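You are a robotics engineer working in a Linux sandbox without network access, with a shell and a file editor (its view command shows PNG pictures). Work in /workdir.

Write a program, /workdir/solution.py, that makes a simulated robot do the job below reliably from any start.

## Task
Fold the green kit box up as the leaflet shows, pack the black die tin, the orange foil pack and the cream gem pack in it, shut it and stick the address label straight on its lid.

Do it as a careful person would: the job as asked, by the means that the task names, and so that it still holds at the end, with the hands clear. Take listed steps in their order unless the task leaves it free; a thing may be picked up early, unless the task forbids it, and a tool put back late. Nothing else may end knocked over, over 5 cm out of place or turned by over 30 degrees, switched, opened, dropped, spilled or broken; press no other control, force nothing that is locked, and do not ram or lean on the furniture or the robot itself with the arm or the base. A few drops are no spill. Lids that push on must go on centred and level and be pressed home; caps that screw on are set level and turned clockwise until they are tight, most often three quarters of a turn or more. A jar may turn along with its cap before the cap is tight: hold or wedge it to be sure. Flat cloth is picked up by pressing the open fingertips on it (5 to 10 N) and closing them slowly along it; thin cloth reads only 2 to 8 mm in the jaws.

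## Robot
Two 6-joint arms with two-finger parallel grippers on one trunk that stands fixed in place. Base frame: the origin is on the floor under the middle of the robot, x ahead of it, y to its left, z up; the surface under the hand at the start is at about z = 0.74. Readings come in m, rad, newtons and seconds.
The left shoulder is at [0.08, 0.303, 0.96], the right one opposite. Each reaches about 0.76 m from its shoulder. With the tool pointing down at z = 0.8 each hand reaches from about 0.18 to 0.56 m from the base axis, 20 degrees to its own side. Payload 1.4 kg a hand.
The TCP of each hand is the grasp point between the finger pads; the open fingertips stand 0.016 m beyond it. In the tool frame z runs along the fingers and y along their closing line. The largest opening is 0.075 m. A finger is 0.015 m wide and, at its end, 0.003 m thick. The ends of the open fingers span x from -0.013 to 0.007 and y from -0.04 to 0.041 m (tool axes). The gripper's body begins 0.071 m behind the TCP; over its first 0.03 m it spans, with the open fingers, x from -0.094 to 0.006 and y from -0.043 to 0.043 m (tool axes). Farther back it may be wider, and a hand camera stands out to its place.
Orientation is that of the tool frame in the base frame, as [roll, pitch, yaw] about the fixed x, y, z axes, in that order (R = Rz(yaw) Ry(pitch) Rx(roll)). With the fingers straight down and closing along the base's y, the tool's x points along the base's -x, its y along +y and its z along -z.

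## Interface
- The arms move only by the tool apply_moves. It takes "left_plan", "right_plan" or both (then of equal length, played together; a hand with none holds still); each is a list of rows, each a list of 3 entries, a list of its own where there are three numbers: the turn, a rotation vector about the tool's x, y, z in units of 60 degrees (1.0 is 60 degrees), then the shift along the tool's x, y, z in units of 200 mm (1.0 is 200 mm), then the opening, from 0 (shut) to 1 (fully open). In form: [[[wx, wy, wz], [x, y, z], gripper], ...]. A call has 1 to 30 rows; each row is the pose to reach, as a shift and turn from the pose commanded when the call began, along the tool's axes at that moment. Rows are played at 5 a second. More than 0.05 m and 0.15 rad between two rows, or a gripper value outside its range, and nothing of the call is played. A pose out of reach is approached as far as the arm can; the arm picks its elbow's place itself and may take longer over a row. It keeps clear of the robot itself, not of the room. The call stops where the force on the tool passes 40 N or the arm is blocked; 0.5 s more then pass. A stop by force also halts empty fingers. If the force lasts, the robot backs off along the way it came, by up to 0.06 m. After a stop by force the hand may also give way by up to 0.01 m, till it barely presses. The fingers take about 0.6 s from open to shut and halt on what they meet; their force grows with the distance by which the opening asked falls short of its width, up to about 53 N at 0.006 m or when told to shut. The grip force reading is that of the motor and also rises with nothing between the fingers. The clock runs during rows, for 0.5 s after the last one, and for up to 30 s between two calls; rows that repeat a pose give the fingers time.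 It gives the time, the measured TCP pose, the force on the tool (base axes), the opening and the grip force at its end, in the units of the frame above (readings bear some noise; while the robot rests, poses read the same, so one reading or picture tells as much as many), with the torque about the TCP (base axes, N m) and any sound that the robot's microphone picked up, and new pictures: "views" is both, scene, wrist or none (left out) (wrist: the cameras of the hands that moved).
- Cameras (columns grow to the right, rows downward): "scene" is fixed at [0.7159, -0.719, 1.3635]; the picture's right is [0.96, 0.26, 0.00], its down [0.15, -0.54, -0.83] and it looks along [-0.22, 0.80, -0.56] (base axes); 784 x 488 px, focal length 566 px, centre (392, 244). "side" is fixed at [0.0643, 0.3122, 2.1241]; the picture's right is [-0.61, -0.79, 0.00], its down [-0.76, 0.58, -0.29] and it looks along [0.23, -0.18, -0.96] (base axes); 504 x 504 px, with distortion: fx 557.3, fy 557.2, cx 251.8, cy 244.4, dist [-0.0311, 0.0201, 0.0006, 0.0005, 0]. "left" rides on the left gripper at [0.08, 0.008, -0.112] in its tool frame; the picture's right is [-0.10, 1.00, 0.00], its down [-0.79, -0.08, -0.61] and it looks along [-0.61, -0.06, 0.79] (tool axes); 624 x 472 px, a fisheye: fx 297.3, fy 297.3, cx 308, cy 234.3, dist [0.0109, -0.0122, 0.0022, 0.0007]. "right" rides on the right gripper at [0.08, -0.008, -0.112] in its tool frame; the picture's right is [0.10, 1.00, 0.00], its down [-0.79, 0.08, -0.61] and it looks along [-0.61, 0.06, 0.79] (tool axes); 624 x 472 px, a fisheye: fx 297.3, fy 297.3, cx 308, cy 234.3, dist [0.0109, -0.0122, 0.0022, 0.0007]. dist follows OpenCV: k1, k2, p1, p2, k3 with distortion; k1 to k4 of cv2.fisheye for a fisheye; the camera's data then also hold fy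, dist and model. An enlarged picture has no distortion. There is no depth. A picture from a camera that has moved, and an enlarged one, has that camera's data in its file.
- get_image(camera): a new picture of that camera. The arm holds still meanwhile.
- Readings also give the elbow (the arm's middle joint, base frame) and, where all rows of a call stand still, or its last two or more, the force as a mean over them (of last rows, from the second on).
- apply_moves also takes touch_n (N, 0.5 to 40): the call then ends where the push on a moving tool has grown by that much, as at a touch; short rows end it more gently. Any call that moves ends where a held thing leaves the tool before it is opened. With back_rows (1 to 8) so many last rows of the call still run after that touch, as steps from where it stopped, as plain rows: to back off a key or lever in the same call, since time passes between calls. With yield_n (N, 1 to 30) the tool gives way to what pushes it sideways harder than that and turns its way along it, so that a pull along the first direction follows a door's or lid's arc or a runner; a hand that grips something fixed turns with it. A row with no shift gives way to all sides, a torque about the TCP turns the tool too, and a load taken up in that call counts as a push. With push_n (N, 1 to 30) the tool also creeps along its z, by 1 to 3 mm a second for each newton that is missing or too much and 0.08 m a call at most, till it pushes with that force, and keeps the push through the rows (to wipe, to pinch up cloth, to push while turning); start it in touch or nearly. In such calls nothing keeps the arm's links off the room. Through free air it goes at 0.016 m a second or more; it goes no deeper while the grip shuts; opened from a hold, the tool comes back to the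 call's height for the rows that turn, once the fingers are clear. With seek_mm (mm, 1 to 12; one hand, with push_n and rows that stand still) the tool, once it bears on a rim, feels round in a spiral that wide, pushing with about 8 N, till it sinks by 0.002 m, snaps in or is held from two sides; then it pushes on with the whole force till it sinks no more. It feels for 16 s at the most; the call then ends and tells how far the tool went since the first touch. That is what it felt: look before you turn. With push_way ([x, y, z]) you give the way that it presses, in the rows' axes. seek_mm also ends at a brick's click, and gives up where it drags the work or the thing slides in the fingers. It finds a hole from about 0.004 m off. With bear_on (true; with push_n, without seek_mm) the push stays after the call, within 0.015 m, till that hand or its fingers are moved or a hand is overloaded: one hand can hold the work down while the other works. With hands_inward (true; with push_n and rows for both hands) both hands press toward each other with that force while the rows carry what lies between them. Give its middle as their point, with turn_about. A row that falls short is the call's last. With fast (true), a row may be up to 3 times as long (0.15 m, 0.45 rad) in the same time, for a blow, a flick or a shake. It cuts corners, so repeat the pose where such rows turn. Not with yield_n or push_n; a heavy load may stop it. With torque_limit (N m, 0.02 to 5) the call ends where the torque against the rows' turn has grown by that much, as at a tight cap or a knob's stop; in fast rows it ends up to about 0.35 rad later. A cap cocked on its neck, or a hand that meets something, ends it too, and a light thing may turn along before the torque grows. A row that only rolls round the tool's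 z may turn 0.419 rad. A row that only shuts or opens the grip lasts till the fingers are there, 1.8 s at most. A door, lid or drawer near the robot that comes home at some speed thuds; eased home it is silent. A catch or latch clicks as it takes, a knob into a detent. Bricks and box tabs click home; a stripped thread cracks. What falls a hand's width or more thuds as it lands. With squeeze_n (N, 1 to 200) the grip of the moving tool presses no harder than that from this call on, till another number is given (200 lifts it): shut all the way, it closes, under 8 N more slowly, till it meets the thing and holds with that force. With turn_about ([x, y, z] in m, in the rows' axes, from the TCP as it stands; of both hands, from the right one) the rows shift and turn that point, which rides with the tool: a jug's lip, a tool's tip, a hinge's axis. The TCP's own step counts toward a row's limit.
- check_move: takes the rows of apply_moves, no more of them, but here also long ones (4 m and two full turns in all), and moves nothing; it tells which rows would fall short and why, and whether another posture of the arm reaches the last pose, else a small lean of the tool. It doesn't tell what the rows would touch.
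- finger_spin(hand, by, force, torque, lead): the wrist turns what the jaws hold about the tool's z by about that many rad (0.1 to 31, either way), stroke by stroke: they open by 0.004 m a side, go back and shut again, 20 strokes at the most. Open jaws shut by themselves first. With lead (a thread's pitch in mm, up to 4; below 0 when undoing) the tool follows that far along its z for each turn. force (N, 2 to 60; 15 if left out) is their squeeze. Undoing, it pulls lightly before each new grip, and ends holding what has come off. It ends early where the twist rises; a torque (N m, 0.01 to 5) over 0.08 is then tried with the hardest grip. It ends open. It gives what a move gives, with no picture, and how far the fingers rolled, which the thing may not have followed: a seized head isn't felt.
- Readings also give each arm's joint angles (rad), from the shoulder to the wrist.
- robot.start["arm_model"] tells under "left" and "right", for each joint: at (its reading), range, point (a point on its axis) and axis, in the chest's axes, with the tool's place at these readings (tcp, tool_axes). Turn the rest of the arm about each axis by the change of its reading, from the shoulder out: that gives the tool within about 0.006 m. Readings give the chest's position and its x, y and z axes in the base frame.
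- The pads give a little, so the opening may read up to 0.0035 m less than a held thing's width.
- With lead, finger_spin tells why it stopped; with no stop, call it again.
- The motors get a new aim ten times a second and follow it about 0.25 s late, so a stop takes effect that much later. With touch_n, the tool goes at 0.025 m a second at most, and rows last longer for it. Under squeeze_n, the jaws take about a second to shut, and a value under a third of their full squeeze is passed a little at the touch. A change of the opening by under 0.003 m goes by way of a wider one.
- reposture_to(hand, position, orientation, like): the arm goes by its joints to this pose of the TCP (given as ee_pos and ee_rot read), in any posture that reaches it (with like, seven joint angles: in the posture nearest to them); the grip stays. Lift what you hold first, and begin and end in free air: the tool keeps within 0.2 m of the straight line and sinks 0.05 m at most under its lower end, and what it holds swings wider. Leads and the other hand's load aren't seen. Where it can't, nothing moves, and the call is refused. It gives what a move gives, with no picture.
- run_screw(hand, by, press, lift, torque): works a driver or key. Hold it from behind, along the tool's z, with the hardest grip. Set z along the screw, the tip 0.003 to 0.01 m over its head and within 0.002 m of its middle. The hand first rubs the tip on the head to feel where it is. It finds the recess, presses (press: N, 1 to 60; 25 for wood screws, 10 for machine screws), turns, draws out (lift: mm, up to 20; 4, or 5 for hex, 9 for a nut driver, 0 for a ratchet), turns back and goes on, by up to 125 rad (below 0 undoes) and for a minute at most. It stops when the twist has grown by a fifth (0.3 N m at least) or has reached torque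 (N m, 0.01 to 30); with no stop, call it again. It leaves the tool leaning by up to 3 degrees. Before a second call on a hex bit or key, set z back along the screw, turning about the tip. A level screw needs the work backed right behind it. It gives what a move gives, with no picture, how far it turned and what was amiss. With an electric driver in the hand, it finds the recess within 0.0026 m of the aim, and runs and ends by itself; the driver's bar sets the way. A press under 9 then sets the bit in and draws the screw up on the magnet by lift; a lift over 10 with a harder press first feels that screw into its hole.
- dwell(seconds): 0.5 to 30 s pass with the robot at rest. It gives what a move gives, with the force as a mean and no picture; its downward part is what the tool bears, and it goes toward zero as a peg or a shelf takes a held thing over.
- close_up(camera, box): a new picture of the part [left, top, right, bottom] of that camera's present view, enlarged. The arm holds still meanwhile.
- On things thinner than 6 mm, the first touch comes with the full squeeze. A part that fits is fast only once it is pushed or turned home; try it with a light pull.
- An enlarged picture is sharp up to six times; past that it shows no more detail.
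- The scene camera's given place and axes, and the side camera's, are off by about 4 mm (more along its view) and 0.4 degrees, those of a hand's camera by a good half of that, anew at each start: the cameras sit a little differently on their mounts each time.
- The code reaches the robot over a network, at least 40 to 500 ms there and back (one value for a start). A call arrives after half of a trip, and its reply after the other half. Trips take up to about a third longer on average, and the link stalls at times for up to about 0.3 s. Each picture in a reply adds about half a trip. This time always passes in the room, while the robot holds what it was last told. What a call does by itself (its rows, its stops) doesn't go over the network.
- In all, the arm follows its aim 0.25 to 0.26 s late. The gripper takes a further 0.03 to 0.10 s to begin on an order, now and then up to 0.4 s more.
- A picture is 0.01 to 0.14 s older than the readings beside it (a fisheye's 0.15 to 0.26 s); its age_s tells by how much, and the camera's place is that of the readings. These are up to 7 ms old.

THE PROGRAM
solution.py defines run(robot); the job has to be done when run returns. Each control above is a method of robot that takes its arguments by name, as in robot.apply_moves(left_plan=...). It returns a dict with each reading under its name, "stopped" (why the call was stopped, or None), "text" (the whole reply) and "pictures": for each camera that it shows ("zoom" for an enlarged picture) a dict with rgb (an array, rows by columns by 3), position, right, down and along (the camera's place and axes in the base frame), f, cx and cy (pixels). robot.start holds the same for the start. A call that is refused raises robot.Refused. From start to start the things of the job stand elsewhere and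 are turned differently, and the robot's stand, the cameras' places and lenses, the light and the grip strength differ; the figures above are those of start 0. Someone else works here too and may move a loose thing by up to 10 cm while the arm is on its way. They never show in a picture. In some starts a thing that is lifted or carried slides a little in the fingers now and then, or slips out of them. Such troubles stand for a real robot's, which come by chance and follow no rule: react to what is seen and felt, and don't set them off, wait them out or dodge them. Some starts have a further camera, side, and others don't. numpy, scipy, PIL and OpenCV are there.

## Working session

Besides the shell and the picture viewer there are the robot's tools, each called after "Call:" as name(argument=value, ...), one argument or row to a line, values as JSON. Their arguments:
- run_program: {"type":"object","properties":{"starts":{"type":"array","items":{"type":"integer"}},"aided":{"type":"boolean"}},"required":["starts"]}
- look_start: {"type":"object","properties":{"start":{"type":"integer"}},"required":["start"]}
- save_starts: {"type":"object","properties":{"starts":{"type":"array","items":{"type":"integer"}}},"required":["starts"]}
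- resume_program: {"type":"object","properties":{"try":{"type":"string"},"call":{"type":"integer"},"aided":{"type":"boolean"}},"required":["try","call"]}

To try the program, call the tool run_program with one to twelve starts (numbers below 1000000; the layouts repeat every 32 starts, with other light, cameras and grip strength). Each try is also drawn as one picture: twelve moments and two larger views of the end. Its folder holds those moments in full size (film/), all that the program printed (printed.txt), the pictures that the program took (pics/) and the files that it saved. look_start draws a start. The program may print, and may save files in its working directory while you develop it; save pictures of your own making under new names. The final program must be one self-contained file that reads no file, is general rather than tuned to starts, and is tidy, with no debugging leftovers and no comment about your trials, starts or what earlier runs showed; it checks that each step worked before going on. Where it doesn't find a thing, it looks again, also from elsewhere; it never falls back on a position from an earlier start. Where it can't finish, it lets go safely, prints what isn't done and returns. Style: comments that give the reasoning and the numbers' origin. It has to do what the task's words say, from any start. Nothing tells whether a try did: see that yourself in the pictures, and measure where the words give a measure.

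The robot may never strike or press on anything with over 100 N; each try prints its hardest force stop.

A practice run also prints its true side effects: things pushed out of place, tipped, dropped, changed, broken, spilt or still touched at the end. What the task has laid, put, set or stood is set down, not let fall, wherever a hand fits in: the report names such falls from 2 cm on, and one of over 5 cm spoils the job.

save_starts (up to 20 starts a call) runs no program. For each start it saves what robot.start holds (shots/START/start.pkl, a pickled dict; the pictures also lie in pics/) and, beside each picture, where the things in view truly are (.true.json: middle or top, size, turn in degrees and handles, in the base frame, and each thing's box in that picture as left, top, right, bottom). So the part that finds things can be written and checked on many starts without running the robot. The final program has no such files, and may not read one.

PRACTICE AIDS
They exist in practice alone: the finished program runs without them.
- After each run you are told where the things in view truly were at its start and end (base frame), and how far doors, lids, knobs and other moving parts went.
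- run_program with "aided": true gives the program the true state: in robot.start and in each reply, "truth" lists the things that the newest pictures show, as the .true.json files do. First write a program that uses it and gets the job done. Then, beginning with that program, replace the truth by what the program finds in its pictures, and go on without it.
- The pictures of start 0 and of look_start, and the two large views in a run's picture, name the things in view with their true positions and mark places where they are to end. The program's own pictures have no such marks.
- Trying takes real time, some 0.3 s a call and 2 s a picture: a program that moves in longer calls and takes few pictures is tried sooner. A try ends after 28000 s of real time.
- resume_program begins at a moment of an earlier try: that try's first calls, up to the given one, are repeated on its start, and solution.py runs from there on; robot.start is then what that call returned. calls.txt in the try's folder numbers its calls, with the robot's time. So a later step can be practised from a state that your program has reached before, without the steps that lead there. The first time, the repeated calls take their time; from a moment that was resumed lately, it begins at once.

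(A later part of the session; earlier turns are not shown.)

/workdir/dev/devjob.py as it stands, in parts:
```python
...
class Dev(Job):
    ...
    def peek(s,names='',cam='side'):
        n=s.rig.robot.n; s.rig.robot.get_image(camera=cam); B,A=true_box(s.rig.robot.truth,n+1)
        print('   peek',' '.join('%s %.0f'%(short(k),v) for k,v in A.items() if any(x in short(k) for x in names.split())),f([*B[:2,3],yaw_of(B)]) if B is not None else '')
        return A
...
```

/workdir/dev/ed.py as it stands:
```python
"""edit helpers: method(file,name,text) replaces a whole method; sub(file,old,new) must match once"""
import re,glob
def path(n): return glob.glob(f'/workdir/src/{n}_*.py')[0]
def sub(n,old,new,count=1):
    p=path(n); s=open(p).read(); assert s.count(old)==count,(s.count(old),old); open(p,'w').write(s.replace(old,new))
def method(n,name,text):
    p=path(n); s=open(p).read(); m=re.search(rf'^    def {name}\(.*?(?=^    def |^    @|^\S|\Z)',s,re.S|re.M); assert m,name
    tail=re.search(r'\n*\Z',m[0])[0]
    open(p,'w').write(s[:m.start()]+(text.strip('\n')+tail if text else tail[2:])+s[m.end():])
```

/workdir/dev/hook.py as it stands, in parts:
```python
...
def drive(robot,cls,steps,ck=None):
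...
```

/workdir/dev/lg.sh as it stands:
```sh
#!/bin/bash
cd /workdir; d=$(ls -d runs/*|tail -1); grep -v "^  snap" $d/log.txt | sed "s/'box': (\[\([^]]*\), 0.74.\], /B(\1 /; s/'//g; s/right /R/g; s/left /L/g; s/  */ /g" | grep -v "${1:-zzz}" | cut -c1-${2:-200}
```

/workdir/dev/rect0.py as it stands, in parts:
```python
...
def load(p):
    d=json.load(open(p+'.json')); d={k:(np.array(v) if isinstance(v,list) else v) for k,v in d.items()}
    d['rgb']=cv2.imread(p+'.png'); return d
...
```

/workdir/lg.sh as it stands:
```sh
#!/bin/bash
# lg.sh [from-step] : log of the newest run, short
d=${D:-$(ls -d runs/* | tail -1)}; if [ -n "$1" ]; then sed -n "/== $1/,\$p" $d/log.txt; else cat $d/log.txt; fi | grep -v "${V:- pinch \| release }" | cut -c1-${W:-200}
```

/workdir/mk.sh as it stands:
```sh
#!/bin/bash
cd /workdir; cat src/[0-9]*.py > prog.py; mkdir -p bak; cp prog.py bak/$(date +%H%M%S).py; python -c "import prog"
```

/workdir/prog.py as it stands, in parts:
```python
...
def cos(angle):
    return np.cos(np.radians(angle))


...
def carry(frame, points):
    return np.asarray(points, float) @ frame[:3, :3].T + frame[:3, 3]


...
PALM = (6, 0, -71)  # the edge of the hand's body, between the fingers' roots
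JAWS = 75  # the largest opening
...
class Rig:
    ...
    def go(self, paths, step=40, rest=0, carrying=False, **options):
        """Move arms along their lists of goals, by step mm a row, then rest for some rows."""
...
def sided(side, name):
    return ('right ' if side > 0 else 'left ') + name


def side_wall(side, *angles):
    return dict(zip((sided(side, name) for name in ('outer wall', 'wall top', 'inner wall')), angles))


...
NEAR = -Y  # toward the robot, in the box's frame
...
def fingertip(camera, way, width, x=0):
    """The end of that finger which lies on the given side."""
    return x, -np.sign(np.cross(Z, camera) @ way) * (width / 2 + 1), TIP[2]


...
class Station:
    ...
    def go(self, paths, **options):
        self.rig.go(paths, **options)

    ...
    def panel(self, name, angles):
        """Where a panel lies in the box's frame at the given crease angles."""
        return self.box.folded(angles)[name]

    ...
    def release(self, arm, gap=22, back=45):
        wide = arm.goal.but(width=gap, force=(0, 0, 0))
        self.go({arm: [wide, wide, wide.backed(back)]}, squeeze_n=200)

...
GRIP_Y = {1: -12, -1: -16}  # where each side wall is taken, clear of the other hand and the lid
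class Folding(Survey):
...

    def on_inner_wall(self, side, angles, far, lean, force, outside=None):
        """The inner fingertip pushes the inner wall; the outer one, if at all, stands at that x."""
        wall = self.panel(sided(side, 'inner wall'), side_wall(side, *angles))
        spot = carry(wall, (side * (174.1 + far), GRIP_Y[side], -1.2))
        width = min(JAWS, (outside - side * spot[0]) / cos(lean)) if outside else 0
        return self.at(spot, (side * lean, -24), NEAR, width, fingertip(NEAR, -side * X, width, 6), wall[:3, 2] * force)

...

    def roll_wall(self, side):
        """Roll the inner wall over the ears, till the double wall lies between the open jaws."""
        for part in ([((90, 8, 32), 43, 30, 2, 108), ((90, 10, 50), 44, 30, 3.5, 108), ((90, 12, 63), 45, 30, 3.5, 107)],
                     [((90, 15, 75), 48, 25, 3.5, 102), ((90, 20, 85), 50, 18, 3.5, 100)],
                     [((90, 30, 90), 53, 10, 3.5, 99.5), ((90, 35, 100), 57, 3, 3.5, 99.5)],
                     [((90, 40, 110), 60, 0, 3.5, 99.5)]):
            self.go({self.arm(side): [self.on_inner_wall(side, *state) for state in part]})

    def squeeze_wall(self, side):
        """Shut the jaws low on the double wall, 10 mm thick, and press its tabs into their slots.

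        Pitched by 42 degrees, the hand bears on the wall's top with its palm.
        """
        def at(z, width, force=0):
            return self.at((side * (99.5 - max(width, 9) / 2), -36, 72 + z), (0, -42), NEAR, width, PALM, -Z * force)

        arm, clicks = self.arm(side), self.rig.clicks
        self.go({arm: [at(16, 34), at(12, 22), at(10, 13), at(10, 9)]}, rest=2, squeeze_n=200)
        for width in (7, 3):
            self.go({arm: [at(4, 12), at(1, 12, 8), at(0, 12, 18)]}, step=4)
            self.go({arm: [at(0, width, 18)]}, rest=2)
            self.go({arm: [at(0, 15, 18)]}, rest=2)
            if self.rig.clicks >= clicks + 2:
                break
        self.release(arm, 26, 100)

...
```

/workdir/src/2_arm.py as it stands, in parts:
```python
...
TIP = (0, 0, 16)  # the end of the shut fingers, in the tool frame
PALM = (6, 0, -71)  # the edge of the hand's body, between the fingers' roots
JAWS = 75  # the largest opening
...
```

```bash
cd /workdir && cat src/3_see.py src/6_pack.py src/7_shut.py; sed -n 95,165p dev/st.py; sed -n 262,296p dev/st.py
```

```text
# ---------------------------------------------------------------------------- seeing

def tints(colours):
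    """Green over red and green over blue, as logarithms: light and shade cancel in them."""
    red, green, blue = np.moveaxis(np.log(colours + 6), -1, 0)
    return green - red, green - blue


def is_card(colours):
    # The card has both tints over 0.3, the teal board under 0.15, the table one below 0.
    return np.minimum(*tints(colours)) > 0.18


def is_wood(colours):
    over_red, over_blue = tints(colours)
    return (over_red > -0.3) & (over_red < -0.05) & (over_blue > 0.16) & (over_blue < 0.45)


def is_label(colours):
    over_red, over_blue = tints(colours)
    return (abs(over_red) < 0.13) & (abs(over_blue) < 0.14) & (colours[..., 2] > 135)


def is_tin(colours):
    return (colours[..., 1] < 85) & (tints(colours)[0] < 0) & ~is_foil(colours)


def is_foil(colours):
    return (tints(colours)[0] < -0.33) & (colours[..., 0] > 90)


def is_gem(colours):
    over_red, over_blue = tints(colours)
    return (over_red < -0.06) & (over_red > -0.33) & (over_blue < 0.2) & (colours[..., 1] > 85)


class View:
    """A picture, with its camera's true pose as far as that is known."""

    def __init__(self, picture, rig, arm):
        self.lens, self.arm = picture, arm
        self.prepare()
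        self.given = camera_pose(picture)
        if arm:
            self.posture = arm.posture(arm.reading)
            self.camera = self.placed(arm.errors)
        else:
            self.camera = self.given @ rig.scene_error
        self.doubt = np.repeat([0.15, 0.7], 3)  # what is left after the arms are measured
        self.balls = [np.concatenate(part) for part in zip(*(a.balls() for a in rig.arms))]

    def prepare(self):
        """Balance the colours on the table's wood, which fills much of any picture."""
        image = np.ascontiguousarray(self.lens['rgb'], np.float32)
        sample = image[::4, ::4].reshape(-1, 3)
        wood = sample[is_wood(sample) & (sample[:, 1] > 50)]
        if len(wood) > len(sample) / 20:
            image = image * np.float32((200, 170, 130) / np.median(wood, 0))
        # Opening wipes out the thin bright lines of print and cut edges and leaves steps alone.
        self.image = cv2.morphologyEx(image, cv2.MORPH_OPEN, np.ones((3, 3), np.uint8))

    def placed(self, errors):
        return self.arm.bent(self.posture, errors) @ self.arm.mount @ twist(errors[MOUNT])

    @property
    def eye(self):
        return self.camera[:3, 3]

    def pixels(self, points):
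        x, y, z = np.moveaxis(carry(inverse(self.camera), points), -1, 0)
        if self.lens.get('model') == 'fisheye':
            radius = np.maximum(np.hypot(x, y), 1e-6)
            angle = np.arctan2(radius, z)
            scale = angle * np.polyval(np.r_[self.lens['dist'][::-1], 1], angle ** 2) / radius
        else:
            scale = 1 / np.maximum(z, 1e-3)
            if self.lens.get('dist') is not None:
                k1, k2, _, _, k3 = self.lens['dist']  # the skew terms come to under a pixel
                scale = scale * np.polyval([k3, k2, k1, 1], np.minimum((x * x + y * y) * scale ** 2, 2))
        return (x * scale * self.lens['f'] + self.lens['cx'],
                y * scale * self.lens.get('fy', self.lens['f']) + self.lens['cy'])

    def colours(self, points):
        """The colours at a two-dimensional array of points."""
        column, row = (part.astype(np.float32) for part in self.pixels(points))
        return cv2.remap(self.image, column, row, cv2.INTER_LINEAR, borderMode=cv2.BORDER_REPLICATE)

    def sees(self, points):
        """Which points lie in the picture with no part of the robot before them."""
        column, row = self.pixels(points)
        height, width = self.image.shape[:2]
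        rays, distance = unit(points - self.eye), norm(points - self.eye)
        # A fisheye's corners are black from 62 degrees off its axis.
        free = ((column > 3) & (column < width - 4) & (row > 3) & (row < height - 4)
                & (rays @ self.camera[:3, 2] > cos(60)))
        for centre, radius in zip(self.balls[0] - self.eye, self.balls[1]):
            if norm(centre) > radius + 25:  # leaves out the camera's own housing
                along = np.clip(rays @ centre, 0, distance)
                free &= centre @ centre - along * (2 * (rays @ centre) - along) > radius ** 2
        return free


class Sheet:
    """A thing made of flat panels joined by creases, where it stands and how it is folded.

    Each panel is given as its parent, a point on its crease, the way from the crease out
    over the panel, and its outline, all as they lie when the sheet is flat. A pack is a sheet
    of one thick panel.
    """

    def __init__(self, panels, thickness, has_colour):
        self.panels, self.thickness, self.has_colour = panels, thickness, has_colour
        self.names = list(panels)
        self.place, self.angles = np.eye(4), dict.fromkeys(self.names[1:], 0.)
        self.outlines = [np.array(panel[3], float) for panel in panels.values()]
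        self.corner = np.vstack(self.outlines).min(0) - 2
        size = (np.vstack(self.outlines).max(0) + 3 - self.corner).astype(int)
        self.owner = np.full(size[::-1], -1, np.int32)  # the panel at each mm of the flat sheet
        self.moves = np.eye(len(panels), dtype=bool)  # which panels ride on which crease
        rim = []
        for i, (outline, (parent, *_)) in enumerate(zip(self.outlines, panels.values())):
            cv2.fillPoly(self.owner, [np.round(outline - self.corner).astype(np.int32)], i)
            if parent:
                self.moves[:, i] |= self.moves[:, self.names.index(parent)]
            way = np.sign(cv2.contourArea(outline.astype(np.float32), True))
            for a, b in zip(outline, np.roll(outline, -1, 0)):
                along, count = unit(b - a), int(norm(b - a) / 5)
                rim += [(i, *(a + (b - a) * (k + 0.5) / count), way * along[1], -way * along[0])
                        for k in range(count)]
        self.rim = np.array(rim)  # a point every 5 mm: its panel, its place and its way outward

    def folded(self, angles):
        """For each panel, the pose that takes its flat points to where these angles put them."""
        frames = {}
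        for name, (parent, crease, out, _) in self.panels.items():
            turn = np.array([out[1], -out[0], 0, 0, 0, 0.]) * angles.get(name, 0)
            hinge = np.r_[crease, self.thickness / 2]
            frames[name] = frames.get(parent, np.eye(4)) @ twist(turn, hinge)
        return frames

    def frames(self):
        return self.place @ np.array(list(self.folded(self.angles).values()))

    def cast(self, frames, eye, points):
        """For the ray through each point: the first panel met, or -1, and how far off that is."""
        rays = unit(points - eye)
        first, nearest = np.full(len(rays), -1), np.full(len(rays), 1e6)
        for i, frame in enumerate(frames):
            start, ways = carry(inverse(frame), eye), rays @ frame[:3, :3]
            far = (self.thickness / 2 - start[2]) / np.where(abs(ways[:, 2]) > 1e-6, ways[:, 2], 1e-6)
            cells = np.clip(start[:2] + ways[:, :2] * far[:, None] - self.corner + 0.5,
                            0, np.array(self.owner.shape[::-1]) - 1).astype(int)
            met = (self.owner[cells[:, 1], cells[:, 0]] == i) & (far > 0) & (far < nearest)
            first[met], nearest[met] = i, far[met]
        return first, nearest

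    def edges(self, view, cover=None, only=None):
        """The points of the panels' rims that should show as edges in a view.

        Gives each one's panel, its place, the way across it as the camera sees it, the size
        of a pixel there, and whether more of the sheet lies beyond it.
        """
        frames = self.frames()
        rim = self.rim if only is None else self.rim[only[self.rim[:, 0].astype(int)]]
        panel = rim[:, 0].astype(int)
        axes = frames[panel, :3]
        flat = np.c_[rim[:, 1:3], np.full(len(panel), self.thickness / 2), np.ones(len(panel))]
        middle = np.einsum('nij,nj->ni', axes, flat)
        out, up = np.einsum('nij,nj->ni', axes[:, :, :2], rim[:, 3:]), axes[:, :, 2]
        distance = norm(middle - view.eye)
        across = unit(np.cross(np.cross(up, out), middle - view.eye))
        across *= np.sign((across * out).sum(1))[:, None]
        # Of a thick rim's two edges the outer one bounds what is seen.
        points = middle + up * (np.sign((across * up).sum(1)) * self.thickness / 2)[:, None]
        pixel = distance / view.lens['f']
        aside = across * 3 * pixel[:, None]
        met, far = self.cast(frames, view.eye, np.vstack([middle - out, middle - aside, points + aside]))
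        (_, inside, outside), (before, _, beyond) = met.reshape(3, -1), far.reshape(3, -1)
        # Between two panels an edge shows only if they face different ways or stand apart.
        normals = frames[:, :3, 2]
        behind = view.eye + unit(points + aside - view.eye) * beyond[:, None] - middle
        shows = ((outside < 0) | ((normals[inside] * normals[outside]).sum(1) < cos(35))
                 | (abs((behind * up).sum(1)) > 8))
        shows &= (inside >= 0) & (before > distance - 6) & view.sees(points)
        if cover:
            shows &= cover.cast(cover.frames(), view.eye, points)[1] > distance - 6
        return [part[shows] for part in (panel, points, across, pixel, outside >= 0)]

    def match(self, view, reach, cover=None, only=None):
        """Search up to reach pixels across each edge; give the edges with how far off each is."""
        panel, points, across, pixel, inner = self.edges(view, cover, only)
        if not len(panel):
            return panel, points, across, pixel, np.zeros(0)
        offsets = np.arange(-reach - 3, reach + 4)
        colours = view.colours(points[:, None] + (across * pixel[:, None])[:, None] * offsets[:, None])
        own = self.has_colour(colours)
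        slope = norm(colours[:, 2:] - colours[:, :-2])
        before, peak, after = slope[:, 1:-3], slope[:, 2:-2], slope[:, 3:-1]
        contrast = peak / (norm(colours[:, 3:-3]) + 20)
        fits = (own[:, :-6] & (own[:, 6:] == inner[:, None])
                & (peak >= before) & (peak > after) & (contrast > 0.07))
        worth = fits * np.minimum(contrast, 0.5) * np.exp(-(offsets[3:-3] / reach) ** 2)
        best = (np.arange(len(panel)), worth.argmax(1))
        fraction = (before - after)[best] / np.minimum(2 * (before - 2 * peak + after)[best], -1e-6)
        return panel, points, across, pixel, np.where(fits[best], best[1] - reach + fraction, np.nan)

    def fit(self, views, place_doubt, angle_doubts=None, reaches=(12, 8, 5, 3, 2), cover=None, only=None):
        """Move the sheet, its creases and the cameras till its edges lie on the pictures' edges.

        Each may go about as far as its doubt. Gives the share of the edges that were found,
        their number, and the doubts that remain as a covariance.
        """
        creases = list(angle_doubts or {})
        doubts = np.r_[place_doubt, [angle_doubts[c] for c in creases], *(v.doubt for v in views)]
        prior, moved = np.diag(1 / np.maximum(doubts, 1e-3) ** 2), np.zeros(len(doubts))
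        for reach in reaches:
            frames, slopes, misses, expected = self.frames(), [], [], 0
            for k, view in enumerate(views):
                found = self.match(view, reach, cover, only)
                expected += len(found[0])
                panel, points, across, pixel, miss = (part[np.isfinite(found[4])] for part in found)

                def effect(centre):
                    turn = np.radians(np.cross(points - centre, across))
                    return np.c_[turn, across] / pixel[:, None]

                slope = np.zeros((len(miss), len(doubts)))
                slope[:, :6] = effect(self.place[:3, 3])
                for j, name in enumerate(creases):
                    i, (_, crease, out, _) = self.names.index(name), self.panels[name]
                    turn = effect(carry(frames[i], np.r_[crease, self.thickness / 2]))[:, :3]
                    slope[:, 6 + j] = self.moves[i, panel] * (turn @ frames[i, :3, :2] @ (out[1], -out[0]))
                first = 6 + len(creases) + 6 * k
                slope[:, first:first + 6] = -effect(view.eye)
                slopes.append(slope)
                misses.append(miss)
            slope, miss, step = np.vstack(slopes), np.concatenate(misses), np.zeros(len(doubts))
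            for scale in (1, 0.5, 0.3, 0.3):
                # Far-off matches count less and less. A point counts as good to 1.5 pixels,
                # since neighbours err together.
                weight = 1 / (1 + ((miss - slope @ step) / (scale * reach)) ** 2) ** 2 / 1.5 ** 2
                covariance = np.linalg.inv(slope.T * weight @ slope + prior)
                step = covariance @ (slope.T * weight @ miss - prior @ moved)
            moved += step
            self.place = twist(step[:6], self.place[:3, 3]) @ self.place
            for name, change in zip(creases, step[6:]):
                self.angles[name] += change
            for view, change in zip(views, step[6 + len(creases):].reshape(-1, 6)):
                view.camera = twist(change, view.eye) @ view.camera
        count = int((abs(miss - slope @ step) < 1.5).sum())
        return count / max(expected, 1), count, covariance

    def scan(self, views, choices, only):
        """Take that choice of crease angles at which most edges of the given panels are found."""
        scores = []
        for choice in choices:
            self.angles.update(choice)
            misses = np.concatenate([self.match(view, 7, only=only)[4] for view in views])
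            scores.append(np.nan_to_num(0.7 - abs(misses) / 10, nan=-0.5).sum())
        self.angles.update(choices[int(np.argmax(scores))])

    def riding(self, creases):
        """Which panels move with any of these creases."""
        return self.moves[[self.names.index(name) for name in creases]].any(0)

    def search(self, views, radius, turns, cell):
        """Put the sheet where its silhouette best covers its colour, within a radius and turns.

        The pictures are laid on the plane that the sheet stands on, where a shift of the sheet
        is nearly a shift of its silhouette. Gives the match, 1 for a perfect one.
        """
        centre, start = self.place[:3, 3].copy(), self.place
        half = int(norm(np.vstack(self.outlines)).max() / cell) + 8
        steps = np.arange(-half - radius // cell, half + radius // cell + 1) * cell
        ground = grid(centre[0] + steps, centre[1] + steps, centre[2])
        maps = [(view.sees(ground) * (2. * self.has_colour(view.colours(ground)) - 1)).astype(np.float32)
                for view in views]
        best = (-np.inf, start)
        for turn in turns:
            self.place, score = twist(np.r_[Z * turn, 0, 0, 0], centre) @ start, 0
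            for view, evidence in zip(views, maps):
< truncated lines 282-333 >
... [(167.4, -59), (174.1, -58.6), (174.1, 58.4), (167.4, 58.8)]),
        'inner wall': ('wall top', 174.1, [
            (174.1, -58.6), (241.2, -55.7), (241.2, -42), (245, -41), (245, -23), (241.2, -22),
            (241.2, 22), (245, 23), (245, 41), (241.2, 42), (241.2, 55.7), (174.1, 58.4)]),
        'wing': ('lid', 86.8, [(86.8, 130.5), (99.7, 135.8), (110.9, 141.4), (123.5, 152),
                               (135.9, 167), (146.8, 183.7), (146.8, 221.8), (86.8, 243)])}
    for side in (1, -1):
        for name, (parent, crease, outline) in right.items():
            panels[sided(side, name)] = (parent if parent in panels else sided(side, parent),
                                         (side * crease, 0), side * X, [(side * x, y) for x, y in outline])
    return Sheet(panels, 3, is_card)



class Good:
    """One of the goods: its model, and where and how it goes into the box.

    The jaws close across its width. The hand's bulk is on the side away from its camera, so
    the hand is pitched to clear the side wall; lean tilts it away from the upright lid.
    """

    def __init__(self, name, size, has_colour, spot, pitch, lean=0):
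        self.name, self.size, self.spot, self.pitch, self.lean = name, size, spot, pitch, lean
        self.model = slab(*size, has_colour)

    def grasp(self, place, z, width):
        return aim(place, (-4, 0, z), (-self.pitch, 0), -X, width, (6, 0, 16))


class Packing(Folding):
    """Laying the goods side by side on the box's floor."""

    def pack(self, good):
        arm, width = self.left, good.size[1]
        self.park(self.right, x=260)
        self.find_good(good)
        wide = min(JAWS, width + 22)
        place = good.model.place
        self.go({arm: self.travel(arm, good.grasp(place, 40, wide)) + [good.grasp(place, 8, wide)]})
        self.go({arm: [good.grasp(place, 8, 0)]}, squeeze_n=20)

        def there(z, part=1, x=good.spot[0], opening=0):
            tilt = good.lean * part
            y = good.spot[1] * part - 10 * (1 - part)
            spot = pose(rotation(X * tilt), (x, y, 3 + z + sin(tilt) * width / 2))
            return good.grasp(self.box.place @ spot, 8, opening)

        self.go({arm: [good.grasp(place, 110, 0), there(105, 0, -230)]}, carrying=True)
        self.go({arm: [there(100, 0), there(55, 0.5), there(12)]}, carrying=True)
        self.go({arm: [there(2)]}, step=5)
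        self.go({arm: [there(2, opening=width + 5)]}, squeeze_n=200)
        self.go({arm: [goal.but(width=width + 5) for goal in
                       (there(25), there(60, 0.5), there(100, 0), there(105, 0, -230))]})
        self.park(arm)
        self.look()


class Shutting(Packing):
    """Folding the lid's flap and wings and tucking them in."""

    def lid_panel(self, name, back, lid, angle=0):
        return self.panel(name, {'back wall': back, 'lid': lid, **({} if name == 'lid' else {name: angle})})

    def fold_flap(self, to=108):
        """The left hand holds the lid while the right one bends the flap at its top."""
        arm, holder = self.right, self.left

        def held(back, lid, force=0):
            return self.at(carry(self.lid_panel('lid', back, lid), (-68, 188.5, 1.5)), (-70, 90 - back - lid), -X,
                           force=-Z * force)

        def at(angle, clear=3, push=1):
            flap = self.lid_panel('flap', 89, 0, angle)
            return self.at(carry(flap, (15, 298.2, -clear)), (50, -np.interp(angle, (0, 60), (8, 25))), X,
                           force=flap[:3, 2] * push * resistance(angle, 164, 48))

        right, near = self.box.place[:3, 0], -self.box.place[:3, 1]
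        self.pinch(holder, held(self.angles['back wall'], self.angles['lid']), 44, 140, 95)
        self.go({holder: [held(89, 0, 6)]})
        self.go({arm: [self.over(arm.goal, 130), at(0, 20).shifted(right * 120 + near * 60),
                       at(0, 20).shifted(right * 100), at(0, 20)]})
        for part in np.array_split(np.linspace(0, to, 10), 2):
            self.go({arm: [at(angle) for angle in part]})
        self.go({arm: [at(angle, push=0) for angle in np.linspace(to - 15, 50, 4)] + [at(50, 25, 0)]})
        self.go({arm: [arm.goal.shifted(right * 130), self.aside(arm)]})
        self.release(holder, 30, 100)
        self.rest({'flap': 57})

    def fold_wing(self, side, to=154):
        """Push a wing round, low on the lid, which gives a little; the other hand holds the box."""
        arm, name = self.arm(side), sided(side, 'wing')
        self.hold_front(self.arm(-side), 12, 38, 47, 50)
        back, lid = self.angles['back wall'], self.angles['lid']

        def at(angle, radius=48, clear=3, push=1, give=1):
            stages = (0, 15, 60, 90, 120, 170)
            wing = self.lid_panel(name, back + give * (np.interp(angle, stages, (back, 90, 90, 88, 84, 84)) - back),
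                                  lid + give * np.interp(angle, stages, (0, 4, 3, 0, -2, -4)), angle)
            return self.at(carry(wing, (side * (86.8 + radius), 192.5, -clear)),
                           (side * 55, -np.interp(angle, (20, 90), (10, 45))), side * X,
                           force=wing[:3, 2] * push * resistance(angle, 107, 48))

        self.go({arm: [self.over(arm.goal, 130), self.at((side * 185, -10, 135), (side * 40, 0), side * X),
                       at(0, 95, 18), at(0, 50, 18)]})
        for part in np.array_split(np.linspace(0, to, 14), 4):
            self.go({arm: [at(angle) for angle in part]})
        self.rig.wait(3)
        self.go({arm: [at(angle, push=0, give=0.3) for angle in np.linspace(to - 20, 75, 5)]
                 + [at(75, clear=50, push=0, give=0)]})
        self.release(self.arm(-side))
        self.rest({name: 92})

    def tuck_lid(self, to=110):
        """Lower the lid, and push its flap in behind the front wall on the way.

        The box slides at 3 N, so the left hand's outer fingertip presses on the side wall. Its
        inner one keeps the lid from springing up, and at last rolls it down.
        """
        arm, holder, back, gap = self.right, self.left, 84.4, 66

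        def top(lid, force=20, z=0):
            slope = 180 - back - lid
            rise = 47.7 * sin(slope) / cos(slope) + 1.5 / cos(slope) - 1.9  # of the lid, 48 mm from its crease
            return self.at((-95, 26, 72 + z), (-np.degrees(np.arcsin(rise / gap)), -8), NEAR, gap,
                           fingertip(NEAR, -X, gap, 2), -Z * force)

        def on_flap(lid, angle, force=0, clear=3, radius=16, x=30):
            flap = self.lid_panel('flap', back, lid, angle)
            return self.at(carry(flap, (x, 250.2 + radius, -clear)), (52, -15), X, force=flap[:3, 2] * force)

        def face(lid, angle, force=0, clear=3):
            return on_flap(lid, angle, force, clear, 46, -30)

        rest = self.angles['flap']
        self.go({arm: self.travel(arm, on_flap(-2, rest, 0, 20), 240)})
        self.go({arm: [on_flap(-2, rest)] + [on_flap(lid, rest, 2.5) for lid in (10, 20, 30, 40, 52, 59)]})
        self.go({holder: self.travel(holder, top(57, 0, 20), 150)})
        self.go({holder: [top(57, 0, 2), top(57, 10), top(57)]}, step=7)
        self.go({arm: [on_flap(57, rest, 0, 20), on_flap(57, rest, 0, 12, 46), face(57, rest, 0, 12)]})
        for part in ([(57, rest, 0), (57, 68, 1), (57, 80, 2.5), (57, 92, 3.5), (58, to, 5)],
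                     [(63, to, 5), (68, to, 5), (72, to - 3, 4.5)]):
            self.go({arm: [face(*state) for state in part], holder: [top(state[0]) for state in part]})
        self.go({arm: [face(70, 100, 0, 20), face(66, 100, 0, 30).shifted(Z * 20), self.aside(arm, 200, -80, 140)]})
        for part in ((80, 88), (94, 98)):
            self.go({holder: [top(lid) for lid in part]})
        self.rig.wait(5)
        self.go({holder: [top(96, 0, 5), top(96, 0, 70)]})
        self.rest({'lid': 96, 'flap': 84})

    rig.go({h:[at(h,0,3),at(h,0,2,f)] for h in rig.hands},step=0.006)
    rig.go({h:[at(h,t,2,f,0.6*f) for t in np.linspace(0,1,7)]+[at(h,1,3,f/3),at(h,1,25)] for h in rig.hands},step=0.015)
def place(rig,x,y):
    for k in range(12):
        e=wrap(-np.pi/2-yaw_of(rig.B)); d=np.array([x,y])-rig.B[:2,3]
        if abs(e)<rad(3) and np.abs(d).max()<0.008 or rig.dry and k: break
        drag(rig,np.clip(2*e,-1.1,1.1),1.9*d*min(1,0.05/np.linalg.norm(d))); look(rig)
    if rig.dry: rig.B=pose(rz(-np.pi/2),[x,y,0.74])
def pinch(rig,h,g,gap=30,squeeze=200,z=110,back=35):
    up=g.but(grip=gap/75); pre=up.shifted(-g.T[:3,2]*back/1000)
    rig.go({h:travel(rig,h,pre,z)+[up]})
    rig.go({h:[g.but(grip=0)]},squeeze_n=squeeze); rep(rig,h,'pinched')
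def unpinch(rig,h,gap=22,back=45):
    g=h.goal.but(grip=gap/75,force=(0,0,0)); rig.go({h:[g,g,g.shifted(-g.T[:3,2]*back/1000)]},squeeze_n=200)
def front_ear(rig,s,to=153):
    h=hand(rig,s); o=other(rig,h); B=rig.B; rig.busy=('front wall',)
    a0=rig.ang['front wall']; F=unfold({'front wall':a0})['front wall']
    rig.go({h:[rise(rig,h),aside(rig,h)]}); pinch(rig,o,spot(B,app(F,(-s*62,-61.5-42,1.5)),(-s*30,a0-90),-s*X))
    rig.busy=(name(s,'front ear'),)
    def at(a,push=1,v=42,r=43,off=0):
        e=np.array([s*cd(a),0,sd(a)]); t=np.array([-s*sd(a),0,cd(a)])
        off+=np.interp(a,[0,60,90,160],[20,14,5,8])
        return spot(B,app(F,(s*95,-61.5-v,1.5)+e*r-t*off),(s*np.interp(a,[0,90],[10,22]),a0-90),force=F[:3,:3]@t*push*CREASE*63/r*elastic(a))
    rig.go({h:travel(rig,h,at(0,off=8))})
    rig.go({h:[at(a) for a in np.linspace(0,to,13)]}); rep(rig,h,'ear'); look(rig,h.name,True)
    rig.go({h:[at(a,0) for a in np.linspace(to-15,70,4)]+[at(70,0,110)]})
    expect(rig,name(s,'front ear'),85); rig.busy=('front wall',); unpinch(rig,o); rig.busy=()
    rig.go({h:[rise(rig,h),aside(rig,h)],o:[rise(rig,o),aside(rig,o)]}); look(rig)
def raise_back(rig,h,to=88,half=46):
    o=other(rig,h); B=rig.B; rig.busy=('back ear',)
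    def at(k,a,lean,u,v,down=3):
        F=unfold({'back wall':a})['back wall']
        return spot(B,app(F,(side(k)*95.5,61.5+v,1.5+u)),(0,-lean),force=(0,0,-down))
    def turn(k,a0,a1,lean,u,v):
        for a in np.linspace(a0,a1,8)[1:] if rig.dry else ():
            expect(rig,'back wall',a); rig.go({k:[at(k,a,lean+a-a0,u,v)]})
        if not rig.dry: rig.go({k:[at(k,a,lean+a-a0,u,v) for a in np.linspace(a0,a1,8)[1:]]})
        rep(rig,k,'turned'); look(rig)
    pinch(rig,o,at(o,0,5,28,32,0)); turn(o,0,half,5,28,32); B=rig.B; a=rig.ang['back wall']
    pinch(rig,h,at(h,a,a-43,36,32,0),z=140); unpinch(rig,o,back=60)
    rig.go({o:[spot(B,(side(o)*140,-10,120),(side(o)*10,-35)),spot(B,(side(o)*220,-30,110),(side(o)*10,-20))]})
    turn(h,a,to,a-43,36,32)
    rig.go({h:[h.goal.but(force=(0,0,-9))]}); rep(rig,h,'held'); look(rig); rig.busy=()
def roll(rig,h,y=-12,peek=True,d0=13,N0=14):
    s=side(h); B=rig.B; sg=-s*np.sign(attitude(NEAR,(0,0))[0,1]); N=[name(s,n) for n in ('outer wall','wall top','inner wall')]; rig.busy=N
    def at(a,b,c,d,lean,w=0,f=0,off=2.7,dz=0,pitch=24,along=0,inward=0):
        F=unfold(dict(zip(N,(a,b,c))))[N[2]]; p=app(F,(s*(174.1+d),y,1.5-off))+[0,0,dz]
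        if w is None: w=min(75,(99-s*p[0])/cd(lean))
        return spot(B,p,(s*lean,-pitch),NEAR,w,(min(6,pitch/3),sg*(w/2+1),16),F[:3,2]*f+F[:3,0]*s*along-[s*inward,0,0])
    c0=rig.ang[N[2]]
    def edge(a,b,c,over,f=0,dz=0,pitch=10):
        F=unfold(dict(zip(N,(a,b,c))))[N[2]]
        return spot(B,app(F,(s*(241.2-over),y,0))+[0,0,dz],(s*32,-pitch),NEAR,0,(0,sg*4.5,4),F[:3,2]*f)
    rig.go({h:travel(rig,h,edge(0,0,c0,-10,dz=8))})
    rig.go({h:[edge(0,0,c0,-8),edge(0,0,c0,4)]},step=0.006); rep(rig,h,'under')
    parts=[[edge(4,2,c0+4,4,1),edge(12,3,c0+5,4,1.5),edge(24,3,c0+5,4,1.5,pitch=14),edge(36,3,c0+5,4,1.5,pitch=18)],[at(52,3,c0+5,52,32,f=2),at(65,3,c0+5,46,32,f=2),at(78,3,c0+5,36,30,f=2),at(90,4,c0+5,d0+8,30,f=3)],
      [at(90,12,22,d0,30,25,f=N0,along=-4)],[at(90,30,22,d0,30,25,f=N0,along=-2),at(90,50,22,d0,30,25,f=N0)],[at(90,70,22,d0,30,25,f=N0,inward=2),at(90,90,22,d0,30,None,f=N0,inward=6)],
      [at(90,90,24,26,22,None,f=8,inward=6),at(90,90,28,38,12,None,f=6,inward=5)],[at(90,90,50,42,0,None,f=5,inward=4),at(90,90,68,44,0,None,f=5,inward=4)]]
    for p in parts:
        rig.go({h:p}); rep(rig,h,'roll')
    look(rig,'side',True)
def squeeze(rig,h,y=-12):
    s=side(h); at=lambda z,w=0,f=0: spot(rig.B,(s*95,y,z),(0,-24),NEAR,w,force=(0,0,-f))
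    rig.go({h:[at(28,16),at(26,0)]},squeeze_n=30); rep(rig,h,'shut'); look(rig,'side',True)
    rig.go({h:[at(24,0,4),at(22,0,8),at(19,0,8)]},squeeze_n=8); rep(rig,h,'eased'); look(rig,'side',True)
    for n in ('outer wall','wall top','inner wall'): expect(rig,name(s,n),90)
def seat(rig,h,y=-8,forces=(12,22)):
    s=side(h); rig.busy=[name(s,n) for n in ('outer wall','wall top','inner wall')]
    at=lambda z,f=0: spot(rig.B,(s*90,y,z),(0,-8),s*X,0,force=(0,0,-f))
    rig.go({h:[rise(rig,h,95),at(95),at(79)]})
    for f in forces:
def label_truth(rig,cam='side'):
    r=rig.robot.get_image(camera=cam)
    for t in r['truth']:
        if 'label' in t['name'] and 'feeder' not in t['name']: print('  label',{k:v for k,v in t.items() if k not in('name','box')})
def label_pick(rig,lean=40):
    h=rig.R; t=[t for t in TRUE5 if t['name']=='address label'][0]; Lf=pose(rz(rad(t['yaw'])),t['centre'])
    at=lambda y,z,w: spot(Lf,(0,y,z),(0,-lean),-X,w)
    g=at(-33,-2,34)
    def see(n):
        rep(rig,h,n)
        if not rig.dry: rig.robot.get_image(camera='right'); snap(rig,'scene',app(h.pose,TIP),0.08); label_truth(rig)
    rig.go({h:travel(rig,h,g.shifted(-g.T[:3,2]*0.04),160)}); rig.go({h:[g]},step=0.01); see('in')
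    rig.go({h:[at(-32,2,22),at(-30,6,10),at(-29,8,0)]}); see('shut')
    rig.go({h:[at(-17,30,0)]},step=0.006); see('half')
    rig.go({h:[at(-4,58,0),at(-4,90,0)]},step=0.006); see('off')
def label_lay(rig,lean=60,free=83):
    h=rig.R; o=rig.L; B=rig.B; phi=90-lean; Z=70.5; y=8
    at=lambda x,z,w=0: spot(B,(x,y,Z+z),(lean,0),NEAR,w)
    def see(n):
        rep(rig,h,n)
        if not rig.dry: rig.robot.get_image(camera='right'); rig.robot.get_image(camera='left'); snap(rig,'scene',app(B,[0,0.008,0.08]),0.09); label_truth(rig)
    a=phi+7; x0,z0=-45+free*cd(a),free*sd(a)
    rig.go({h:[rise(rig,h,190),at(x0+60,120),at(x0,z0+15)],o:[spot(B,(-120,0,190),(-25,0),-X)]}); see('over')
    rig.go({h:[at(x0,z0-1)]},step=0.005); see('touch')
    rig.go({h:[at(15+(free-60)*cd(phi),(free-60)*sd(phi)+1)]},step=0.006); see('laid')
    rig.busy=('lid',)
    P=lambda x,z,f=0: spot(B,(x,y,Z+z),(-30,0),-X,0,force=(0,0,-f))
    rig.go({o:[P(-10,30),P(-10,6)]}); rig.go({o:[P(-10,0,3),P(-10,0,8)]},step=0.005); rep(rig,o,'press')
    g=h.goal; rig.go({h:[g.but(grip=12/75)]},hold=2); see('open')
    rig.go({h:[g.but(grip=12/75).shifted(B[:3,:3]@[0.03,0,0.004])]},step=0.006); see('out')
    rig.go({h:[h.goal.shifted([0,0,0.05]),aside(rig,h,z=160)]})
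    rig.go({o:[P(-10,15),P(35,30),P(35,6)]}); rig.go({o:[P(35,0,3),P(35,0,8)]},step=0.005)
    rig.go({o:[P(35,15),spot(B,(-120,0,190),(-25,0),-X)]}); see('done'); look(rig)
```

```bash
cd /workdir && ls runs | tail -3; D=$(ls -d runs/070*) ./lg.sh | head -40; ls start0/pics; python - <<'E'
import json
print(json.load(open('/workdir/start0/pics/000_left.json')).keys())
E
```

```text
068_start0
069_start0
070_start0
  . 271 exp L (-79,-16,115) e(0.5,-1.9,-2.1) r0 F(-1,-0,-1) w0.0
  . 272 roll_wall L (-54,-16,91) e(1.6,-1.4,-0.5) r0 F(-1,-1,4) w60.5
   peek Linner 59 Lwalltop 16 Louter 90 Lbackear 90 Lfrontear 90 (389,105,-92)
  . 274 roll_wall L (-47,-16,66) e(-2.9,-1.4,-2.2) r1 F(-0,1,4) w55.6
   peek Linner 91 Lwalltop 15 Louter 90 Lbackear 90 Lfrontear 90 (389,105,-92)
  . 276 roll_wall L (-52,-16,38) e(-5.2,-1.7,-1.4) r1 F(-1,-2,2) w47.8
   peek Linner 122 Lwalltop 13 Louter 88 Lbackear 89 Lfrontear 89 (389,105,-92)
  . 278 roll_wall L (-62,-16,25) e(-4.3,-1.7,-0.5) r1 F(-0,-3,2) w37.7
   peek Linner 136 Lwalltop 12 Louter 90 Lbackear 90 Lfrontear 90 (389,105,-92)
  . 280 squeeze_wall L (-95,-36,82) e(-0.3,-8.7,-1.6) r3 F(2,-9,15) w9.4
   peek Linner 121 Lwalltop 58 Louter 90 Lbackear 90 Lfrontear 90 (397,100,-96)
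  ! 282 ['stopped in row 4 (left hand): the force on the tool passed its limit at 46 N (the readings are from after the stop); the commanded pose is now the measured one']
  STOP squeeze_wall 1349 Blocked('stopped in row 4 (left hand): the force on the tool passed its limit at 46 N (the readings are from after the stop); the commanded pose is no
  . 282 squeeze_wall L (-94,-36,72) e(-0.2,-4.1,7.4) r1 F(3,-4,7) w14.5
FAILED Blocked('stopped in row 4 (left hand): the force on the tool passed its limit at 46 N (the readings are from after the stop); the commanded pose is now the measured one') ['exp:12', 'squeeze_wa
== failed call 282 t 442
000_left.json
000_left.png
000_right.json
000_right.png
000_scene.json
000_scene.png
000_side.json
000_side.png
dict_keys(['position', 'right', 'down', 'along', 'f', 'cx', 'cy', 'fy', 'dist', 'model', 'age_s'])
```

View /workdir/start0/pics/000_left.png

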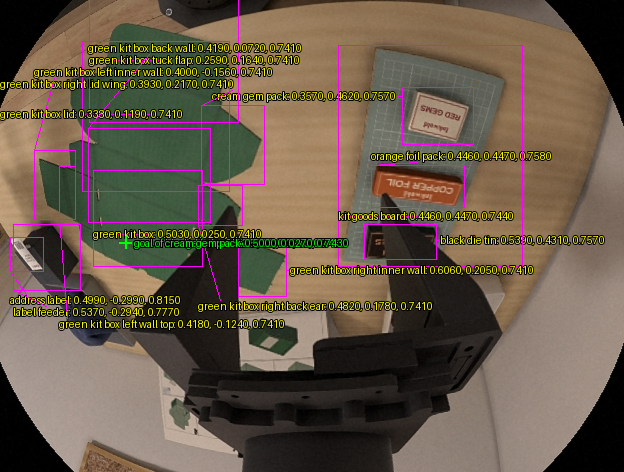

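```bash
cd /workdir && python - <<'E'
import sys; sys.path.insert(0,'dev')
from ed import *
sub(2,"PALM = (6, 0, -71)  # the edge of the hand's body, between the fingers' roots","PALM = (6, 0, -64)  # the edge of the rack between the fingers' roots")
method(5,'on_inner_wall','''
    def on_inner_wall(self, side, angles, far, lean, force, outside=None, pitch=24, y=None):
        """The inner fingertip pushes the inner wall; the outer one, if at all, stands at that x."""
        wall = self.panel(sided(side, 'inner wall'), side_wall(side, *angles))
        spot = carry(wall, (side * (174.1 + far), GRIP_Y[side] if y is None else y, -1.2))
        width = min(JAWS, (outside - side * spot[0]) / cos(lean)) if outside else 0
        return self.at(spot, (side * lean, -pitch), NEAR, width, fingertip(NEAR, -side * X, width, 6), wall[:3, 2] * force)
''')
method(5,'roll_wall','''
    def roll_wall(self, side):
        """Roll the inner wall over the ears, till the double wall lies between the open jaws."""
        for part in ([((90, 8, 32), 43, 30, 2, 108, 27, -8), ((90, 10, 50), 44, 30, 3.5, 108, 30, -2), ((90, 12, 63), 45, 30, 3.5, 107, 33, 4)],
                     [((90, 14, 76), 48, 25, 3.5, 103, 36, 10), ((90, 14, 91), 50, 18, 3.5, 101, 36, 12)],
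                     [((90, 14, 106), 52, 10, 3.5, 100.5, 36, 12), ((90, 14, 121), 54, 3, 3.5, 100.5, 36, 12)],
                     [((90, 14, 136), 54, 0, 3.5, 100.5, 36, 12)]):
            self.go({self.arm(side): [self.on_inner_wall(side, *state) for state in part]})
''')
method(5,'squeeze_wall','''
    def squeeze_wall(self, side):
        """Shut the jaws low on the double wall, 10 mm thick, and press its tabs into their slots.

        Pitched by 36 degrees, the hand bears on the wall's top with its palm.
        """
        def at(z, width, force=0):
            return self.at((side * (99.5 - max(width, 9) / 2), -36, 72 + z), (0, -36), NEAR, width, PALM, -Z * force)

        arm, clicks = self.arm(side), self.rig.clicks
        self.go({arm: [at(11, 26), at(9, 16), at(9, 8)]}, rest=2, squeeze_n=200)
        for width in (9, 7, 10):
            self.go({arm: [at(3, width), at(1, width, 6), at(0, width, 14)]}, step=4, rest=2)
            if self.rig.clicks >= clicks + 2:
                break
        self.release(arm, 26, 100)
''')
E
./mk.sh && echo ok
```

```text
ok
```

Call:
resume_program(
  try="066_start0",
  call=270,
  aided=true,
)

```text
start 0: the program ran to its end; ended at 449 s after 18 calls; force stops 0; side effects: kit box front is still touched; picture: runs/071_start0/film.png
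truly, at the start (base frame, m): green kit box middle [0.503, 0.025, 0.741], turned 60.0 degrees; black die tin middle [0.539, 0.431, 0.757], turned -96.0 degrees; green kit box inside top [0.5, 0.027, 0.743], turned 60.0 degrees; orange foil pack middle [0.446, 0.447, 0.758], turned -100.0 degrees; cream gem pack middle [0.357, 0.462, 0.757], turned -103.0 degrees; address label middle [0.499, -0.299, 0.815], turned -83.0 degrees; green kit box right lid wing middle [0.393, 0.217, 0.741], turned to 0.0 degrees (shut 90.0, open 0.0); kit goods board middle [0.446, 0.447, 0.744], turned -100.0 degrees; green kit box tuck flap middle [0.259, 0.164, 0.741], turned to -0.0 degrees (shut 90.0, open 0.0); green kit box right back ear middle [0.482, 0.178, 0.741], turned to 0.0 degrees (shut 90.0, open 0.0); green kit box lid middle [0.338, 0.119, 0.741], turned to 0.0 degrees (shut 90.0, open 0.0); label feeder middle [0.537, -0.294, 0.777], turned -83.0 degrees; green kit box left inner wall middle [0.4, -0.156, 0.741], turned to 0.0 degrees (shut 90.0, open 0.0); green kit box back wall middle [0.419, 0.072, 0.741], turned to -0.0 degrees (shut 90.0, open 0.0); green kit box left wall top middle [0.418, -0.124, 0.741], turned to 0.0 degrees (shut 90.0, open 0.0); green kit box right inner wall middle [0.606, 0.205, 0.741], turned to 0.0 degrees (shut 90.0, open 0.0)
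truly, at the end (base frame, m): green kit box middle [0.388, 0.105, 0.743], turned -92.0 degrees; black die tin middle [0.539, 0.431, 0.757], turned -96.0 degrees; green kit box inside top [0.392, 0.105, 0.744], turned -92.0 degrees; orange foil pack middle [0.446, 0.447, 0.758], turned -100.0 degrees; cream gem pack middle [0.357, 0.462, 0.757], turned -103.0 degrees; address label middle [0.499, -0.299, 0.815], turned -83.0 degrees; green kit box left inner wall middle [0.39, 0.214, 0.814], turned to 72.7 degrees (shut 90.0, open 0.0); green kit box front wall middle [0.327, 0.107, 0.776], turned to 91.1 degrees (shut 90.0, open 0.0); green kit box right wall top middle [0.384, 0.01, 0.812], turned to 83.6 degrees (shut 90.0, open 0.0); green kit box right inner wall middle [0.385, 0.014, 0.778], turned to 95.8 degrees (shut 90.0, open 0.0); green kit box left front ear middle [0.358, 0.202, 0.775], turned to 87.9 degrees (shut 90.0, open 0.0); green kit box right outer wall middle [0.385, 0.007, 0.777], turned to 89.6 degrees (shut 90.0, open 0.0); green kit box left wall top middle [0.392, 0.247, 0.8], turned to 38.0 degrees (shut 90.0, open 0.0); green kit box left outer wall middle [0.392, 0.225, 0.77], turned to 51.3 degrees (shut 90.0, open 0.0); green kit box right back ear middle [0.422, 0.009, 0.779], turned to 89.8 degrees (shut 90.0, open 0.0); green kit box left back ear middle [0.428, 0.201, 0.779], turned to 86.0 degrees (shut 90.0, open 0.0)
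truly, parts that move: green kit box right lid wing turns from 90 (shut) to 0 (open) degrees: 0 at the start, 0 to 0 on the way, 0 at the end; green kit box tuck flap turns from 90 (shut) to 0 (open) degrees: -0 at the start, -0 to -0 on the way, -0 at the end; green kit box right back ear turns from 90 (shut) to 0 (open) degrees: 0 at the start, 0 to 89.9 on the way, 89.8 at the end; green kit box lid turns from 90 (shut) to 0 (open) degrees: 0 at the start, 0 to 0 on the way, 0 at the end; green kit box left inner wall turns from 90 (shut) to 0 (open) degrees: 0 at the start, 0 to 135.5 on the way, 72.7 at the end; green kit box back wall turns from 90 (shut) to 0 (open) degrees: -0 at the start, -0 to 83.7 on the way, 83.7 at the end; green kit box left wall top turns from 90 (shut) to 0 (open) degrees: 0 at the start, 0 to 70.3 on the way, 38 at the end; green kit box right inner wall turns from 90 (shut) to 0 (open) degrees: 0 at the start, 0 to 95.8 on the way, 95.8 at the end
```

```bash
cd /workdir && ./lg.sh
```

```text
  . 271 exp L (-79,-16,115) e(0.5,-1.9,-2.1) r0 F(-1,-0,-1) w0.0
  . 272 roll_wall L (-54,4,91) e(2,-7.5,-3.5) r2 F(-1,-2,4) w61.5
   peek Linner 61 Lwalltop 17 Louter 90 Lbackear 90 Lfrontear 90 (389,105,-92)
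  . 274 roll_wall L (-48,12,67) e(-1.6,-4.9,-3.9) r1 F(-0,-2,3) w55.6
   peek Linner 92 Lwalltop 16 Louter 90 Lbackear 90 Lfrontear 90 (389,105,-92)
  . 276 roll_wall L (-57,12,41) e(-4.4,-2.1,-1.8) r1 F(-1,-3,2) w43.9
   peek Linner 122 Lwalltop 14 Louter 88 Lbackear 89 Lfrontear 89 (389,105,-92)
  . 278 roll_wall L (-67,12,32) e(-3.9,-1.6,-0.8) r1 F(0,-3,2) w33.0
   peek Linner 136 Lwalltop 14 Louter 90 Lbackear 90 Lfrontear 90 (389,105,-92)
  . 280 squeeze_wall L (-95,-36,81) e(-1.2,2.6,2.6) r1 F(-1,-1,6) w8.8
   peek Linner 121 Lwalltop 58 Louter 90 Lbackear 90 Lfrontear 90 (390,104,-93)
  . 282 squeeze_wall L (-95,-36,72) e(-0.4,1.7,1.2) r1 F(-2,-1,18) w9.2
   peek Linner 114 Lwalltop 66 Louter 90 Lbackear 90 Lfrontear 90 (390,104,-93)
  . 284 squeeze_wall L (-95,-36,72) e(-1,2,1.2) r1 F(-1,-4,16) w8.7
   peek Linner 111 Lwalltop 69 Louter 90 Lbackear 90 Lfrontear 90 (390,104,-93)
  . 286 squeeze_wall L (-94,-36,72) e(-0.7,1.8,1.3) r1 F(-2,1,10) w9.7
   peek Linner 110 Lwalltop 70 Louter 90 Lbackear 90 Lfrontear 90 (390,104,-93)
FAILED Unfinished('no click') ['exp:13']
== failed call 288 t 449
```

```bash
cd /workdir && cat > solution.py <<'E'
import sys; sys.path[:0]=['/workdir','/workdir/dev']
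from devjob import *
class D(Dev):
    def pk(s):
        A=s.peek('none'); print('      ',' '.join('%.1f'%A[k] for k in('left outer wall','left wall top','left inner wall')), 'sum %.1f'%sum(A[k] for k in('left outer wall','left wall top','left inner wall')))
    def exp(s):
        side=-1; a=s.arm(side); o=s.arm(-side)
        s.verbose=False
        s.go({a:[s.on_inner_wall(side,(90,5,25),42,30,2)]})
        s.roll_wall(side); s.verbose=True
        def at(z, width, force=0):
            return s.at((side * (99.5 - max(width, 9) / 2), -36, 72 + z), (0, -36), NEAR, width, PALM, -Z * force)
        s.go({a: [at(11, 26), at(9, 16), at(9, 8)]}, rest=2, squeeze_n=200); s.pk()
        s.go({a: [at(6, 13),at(3, 13), at(1, 13, 6), at(0, 13, 14)]}, step=4, rest=2); s.pk()
        s.go({a: [at(0, 0, 14)]}, rest=3, squeeze_n=7); s.pk()
        s.go({a: [at(0, 0, 14)]}, rest=3, squeeze_n=14); s.pk()
        s.go({a: [at(0, 0, 22)]}, rest=3, squeeze_n=14); s.pk()
        s.go({a: [at(0, 12, 22)]}, rest=3, squeeze_n=200); s.pk()
def run(robot): drive(robot,D,['exp'],'/workdir/ck/066_start0_270.pkl')
E
```

```text
(no output)
```

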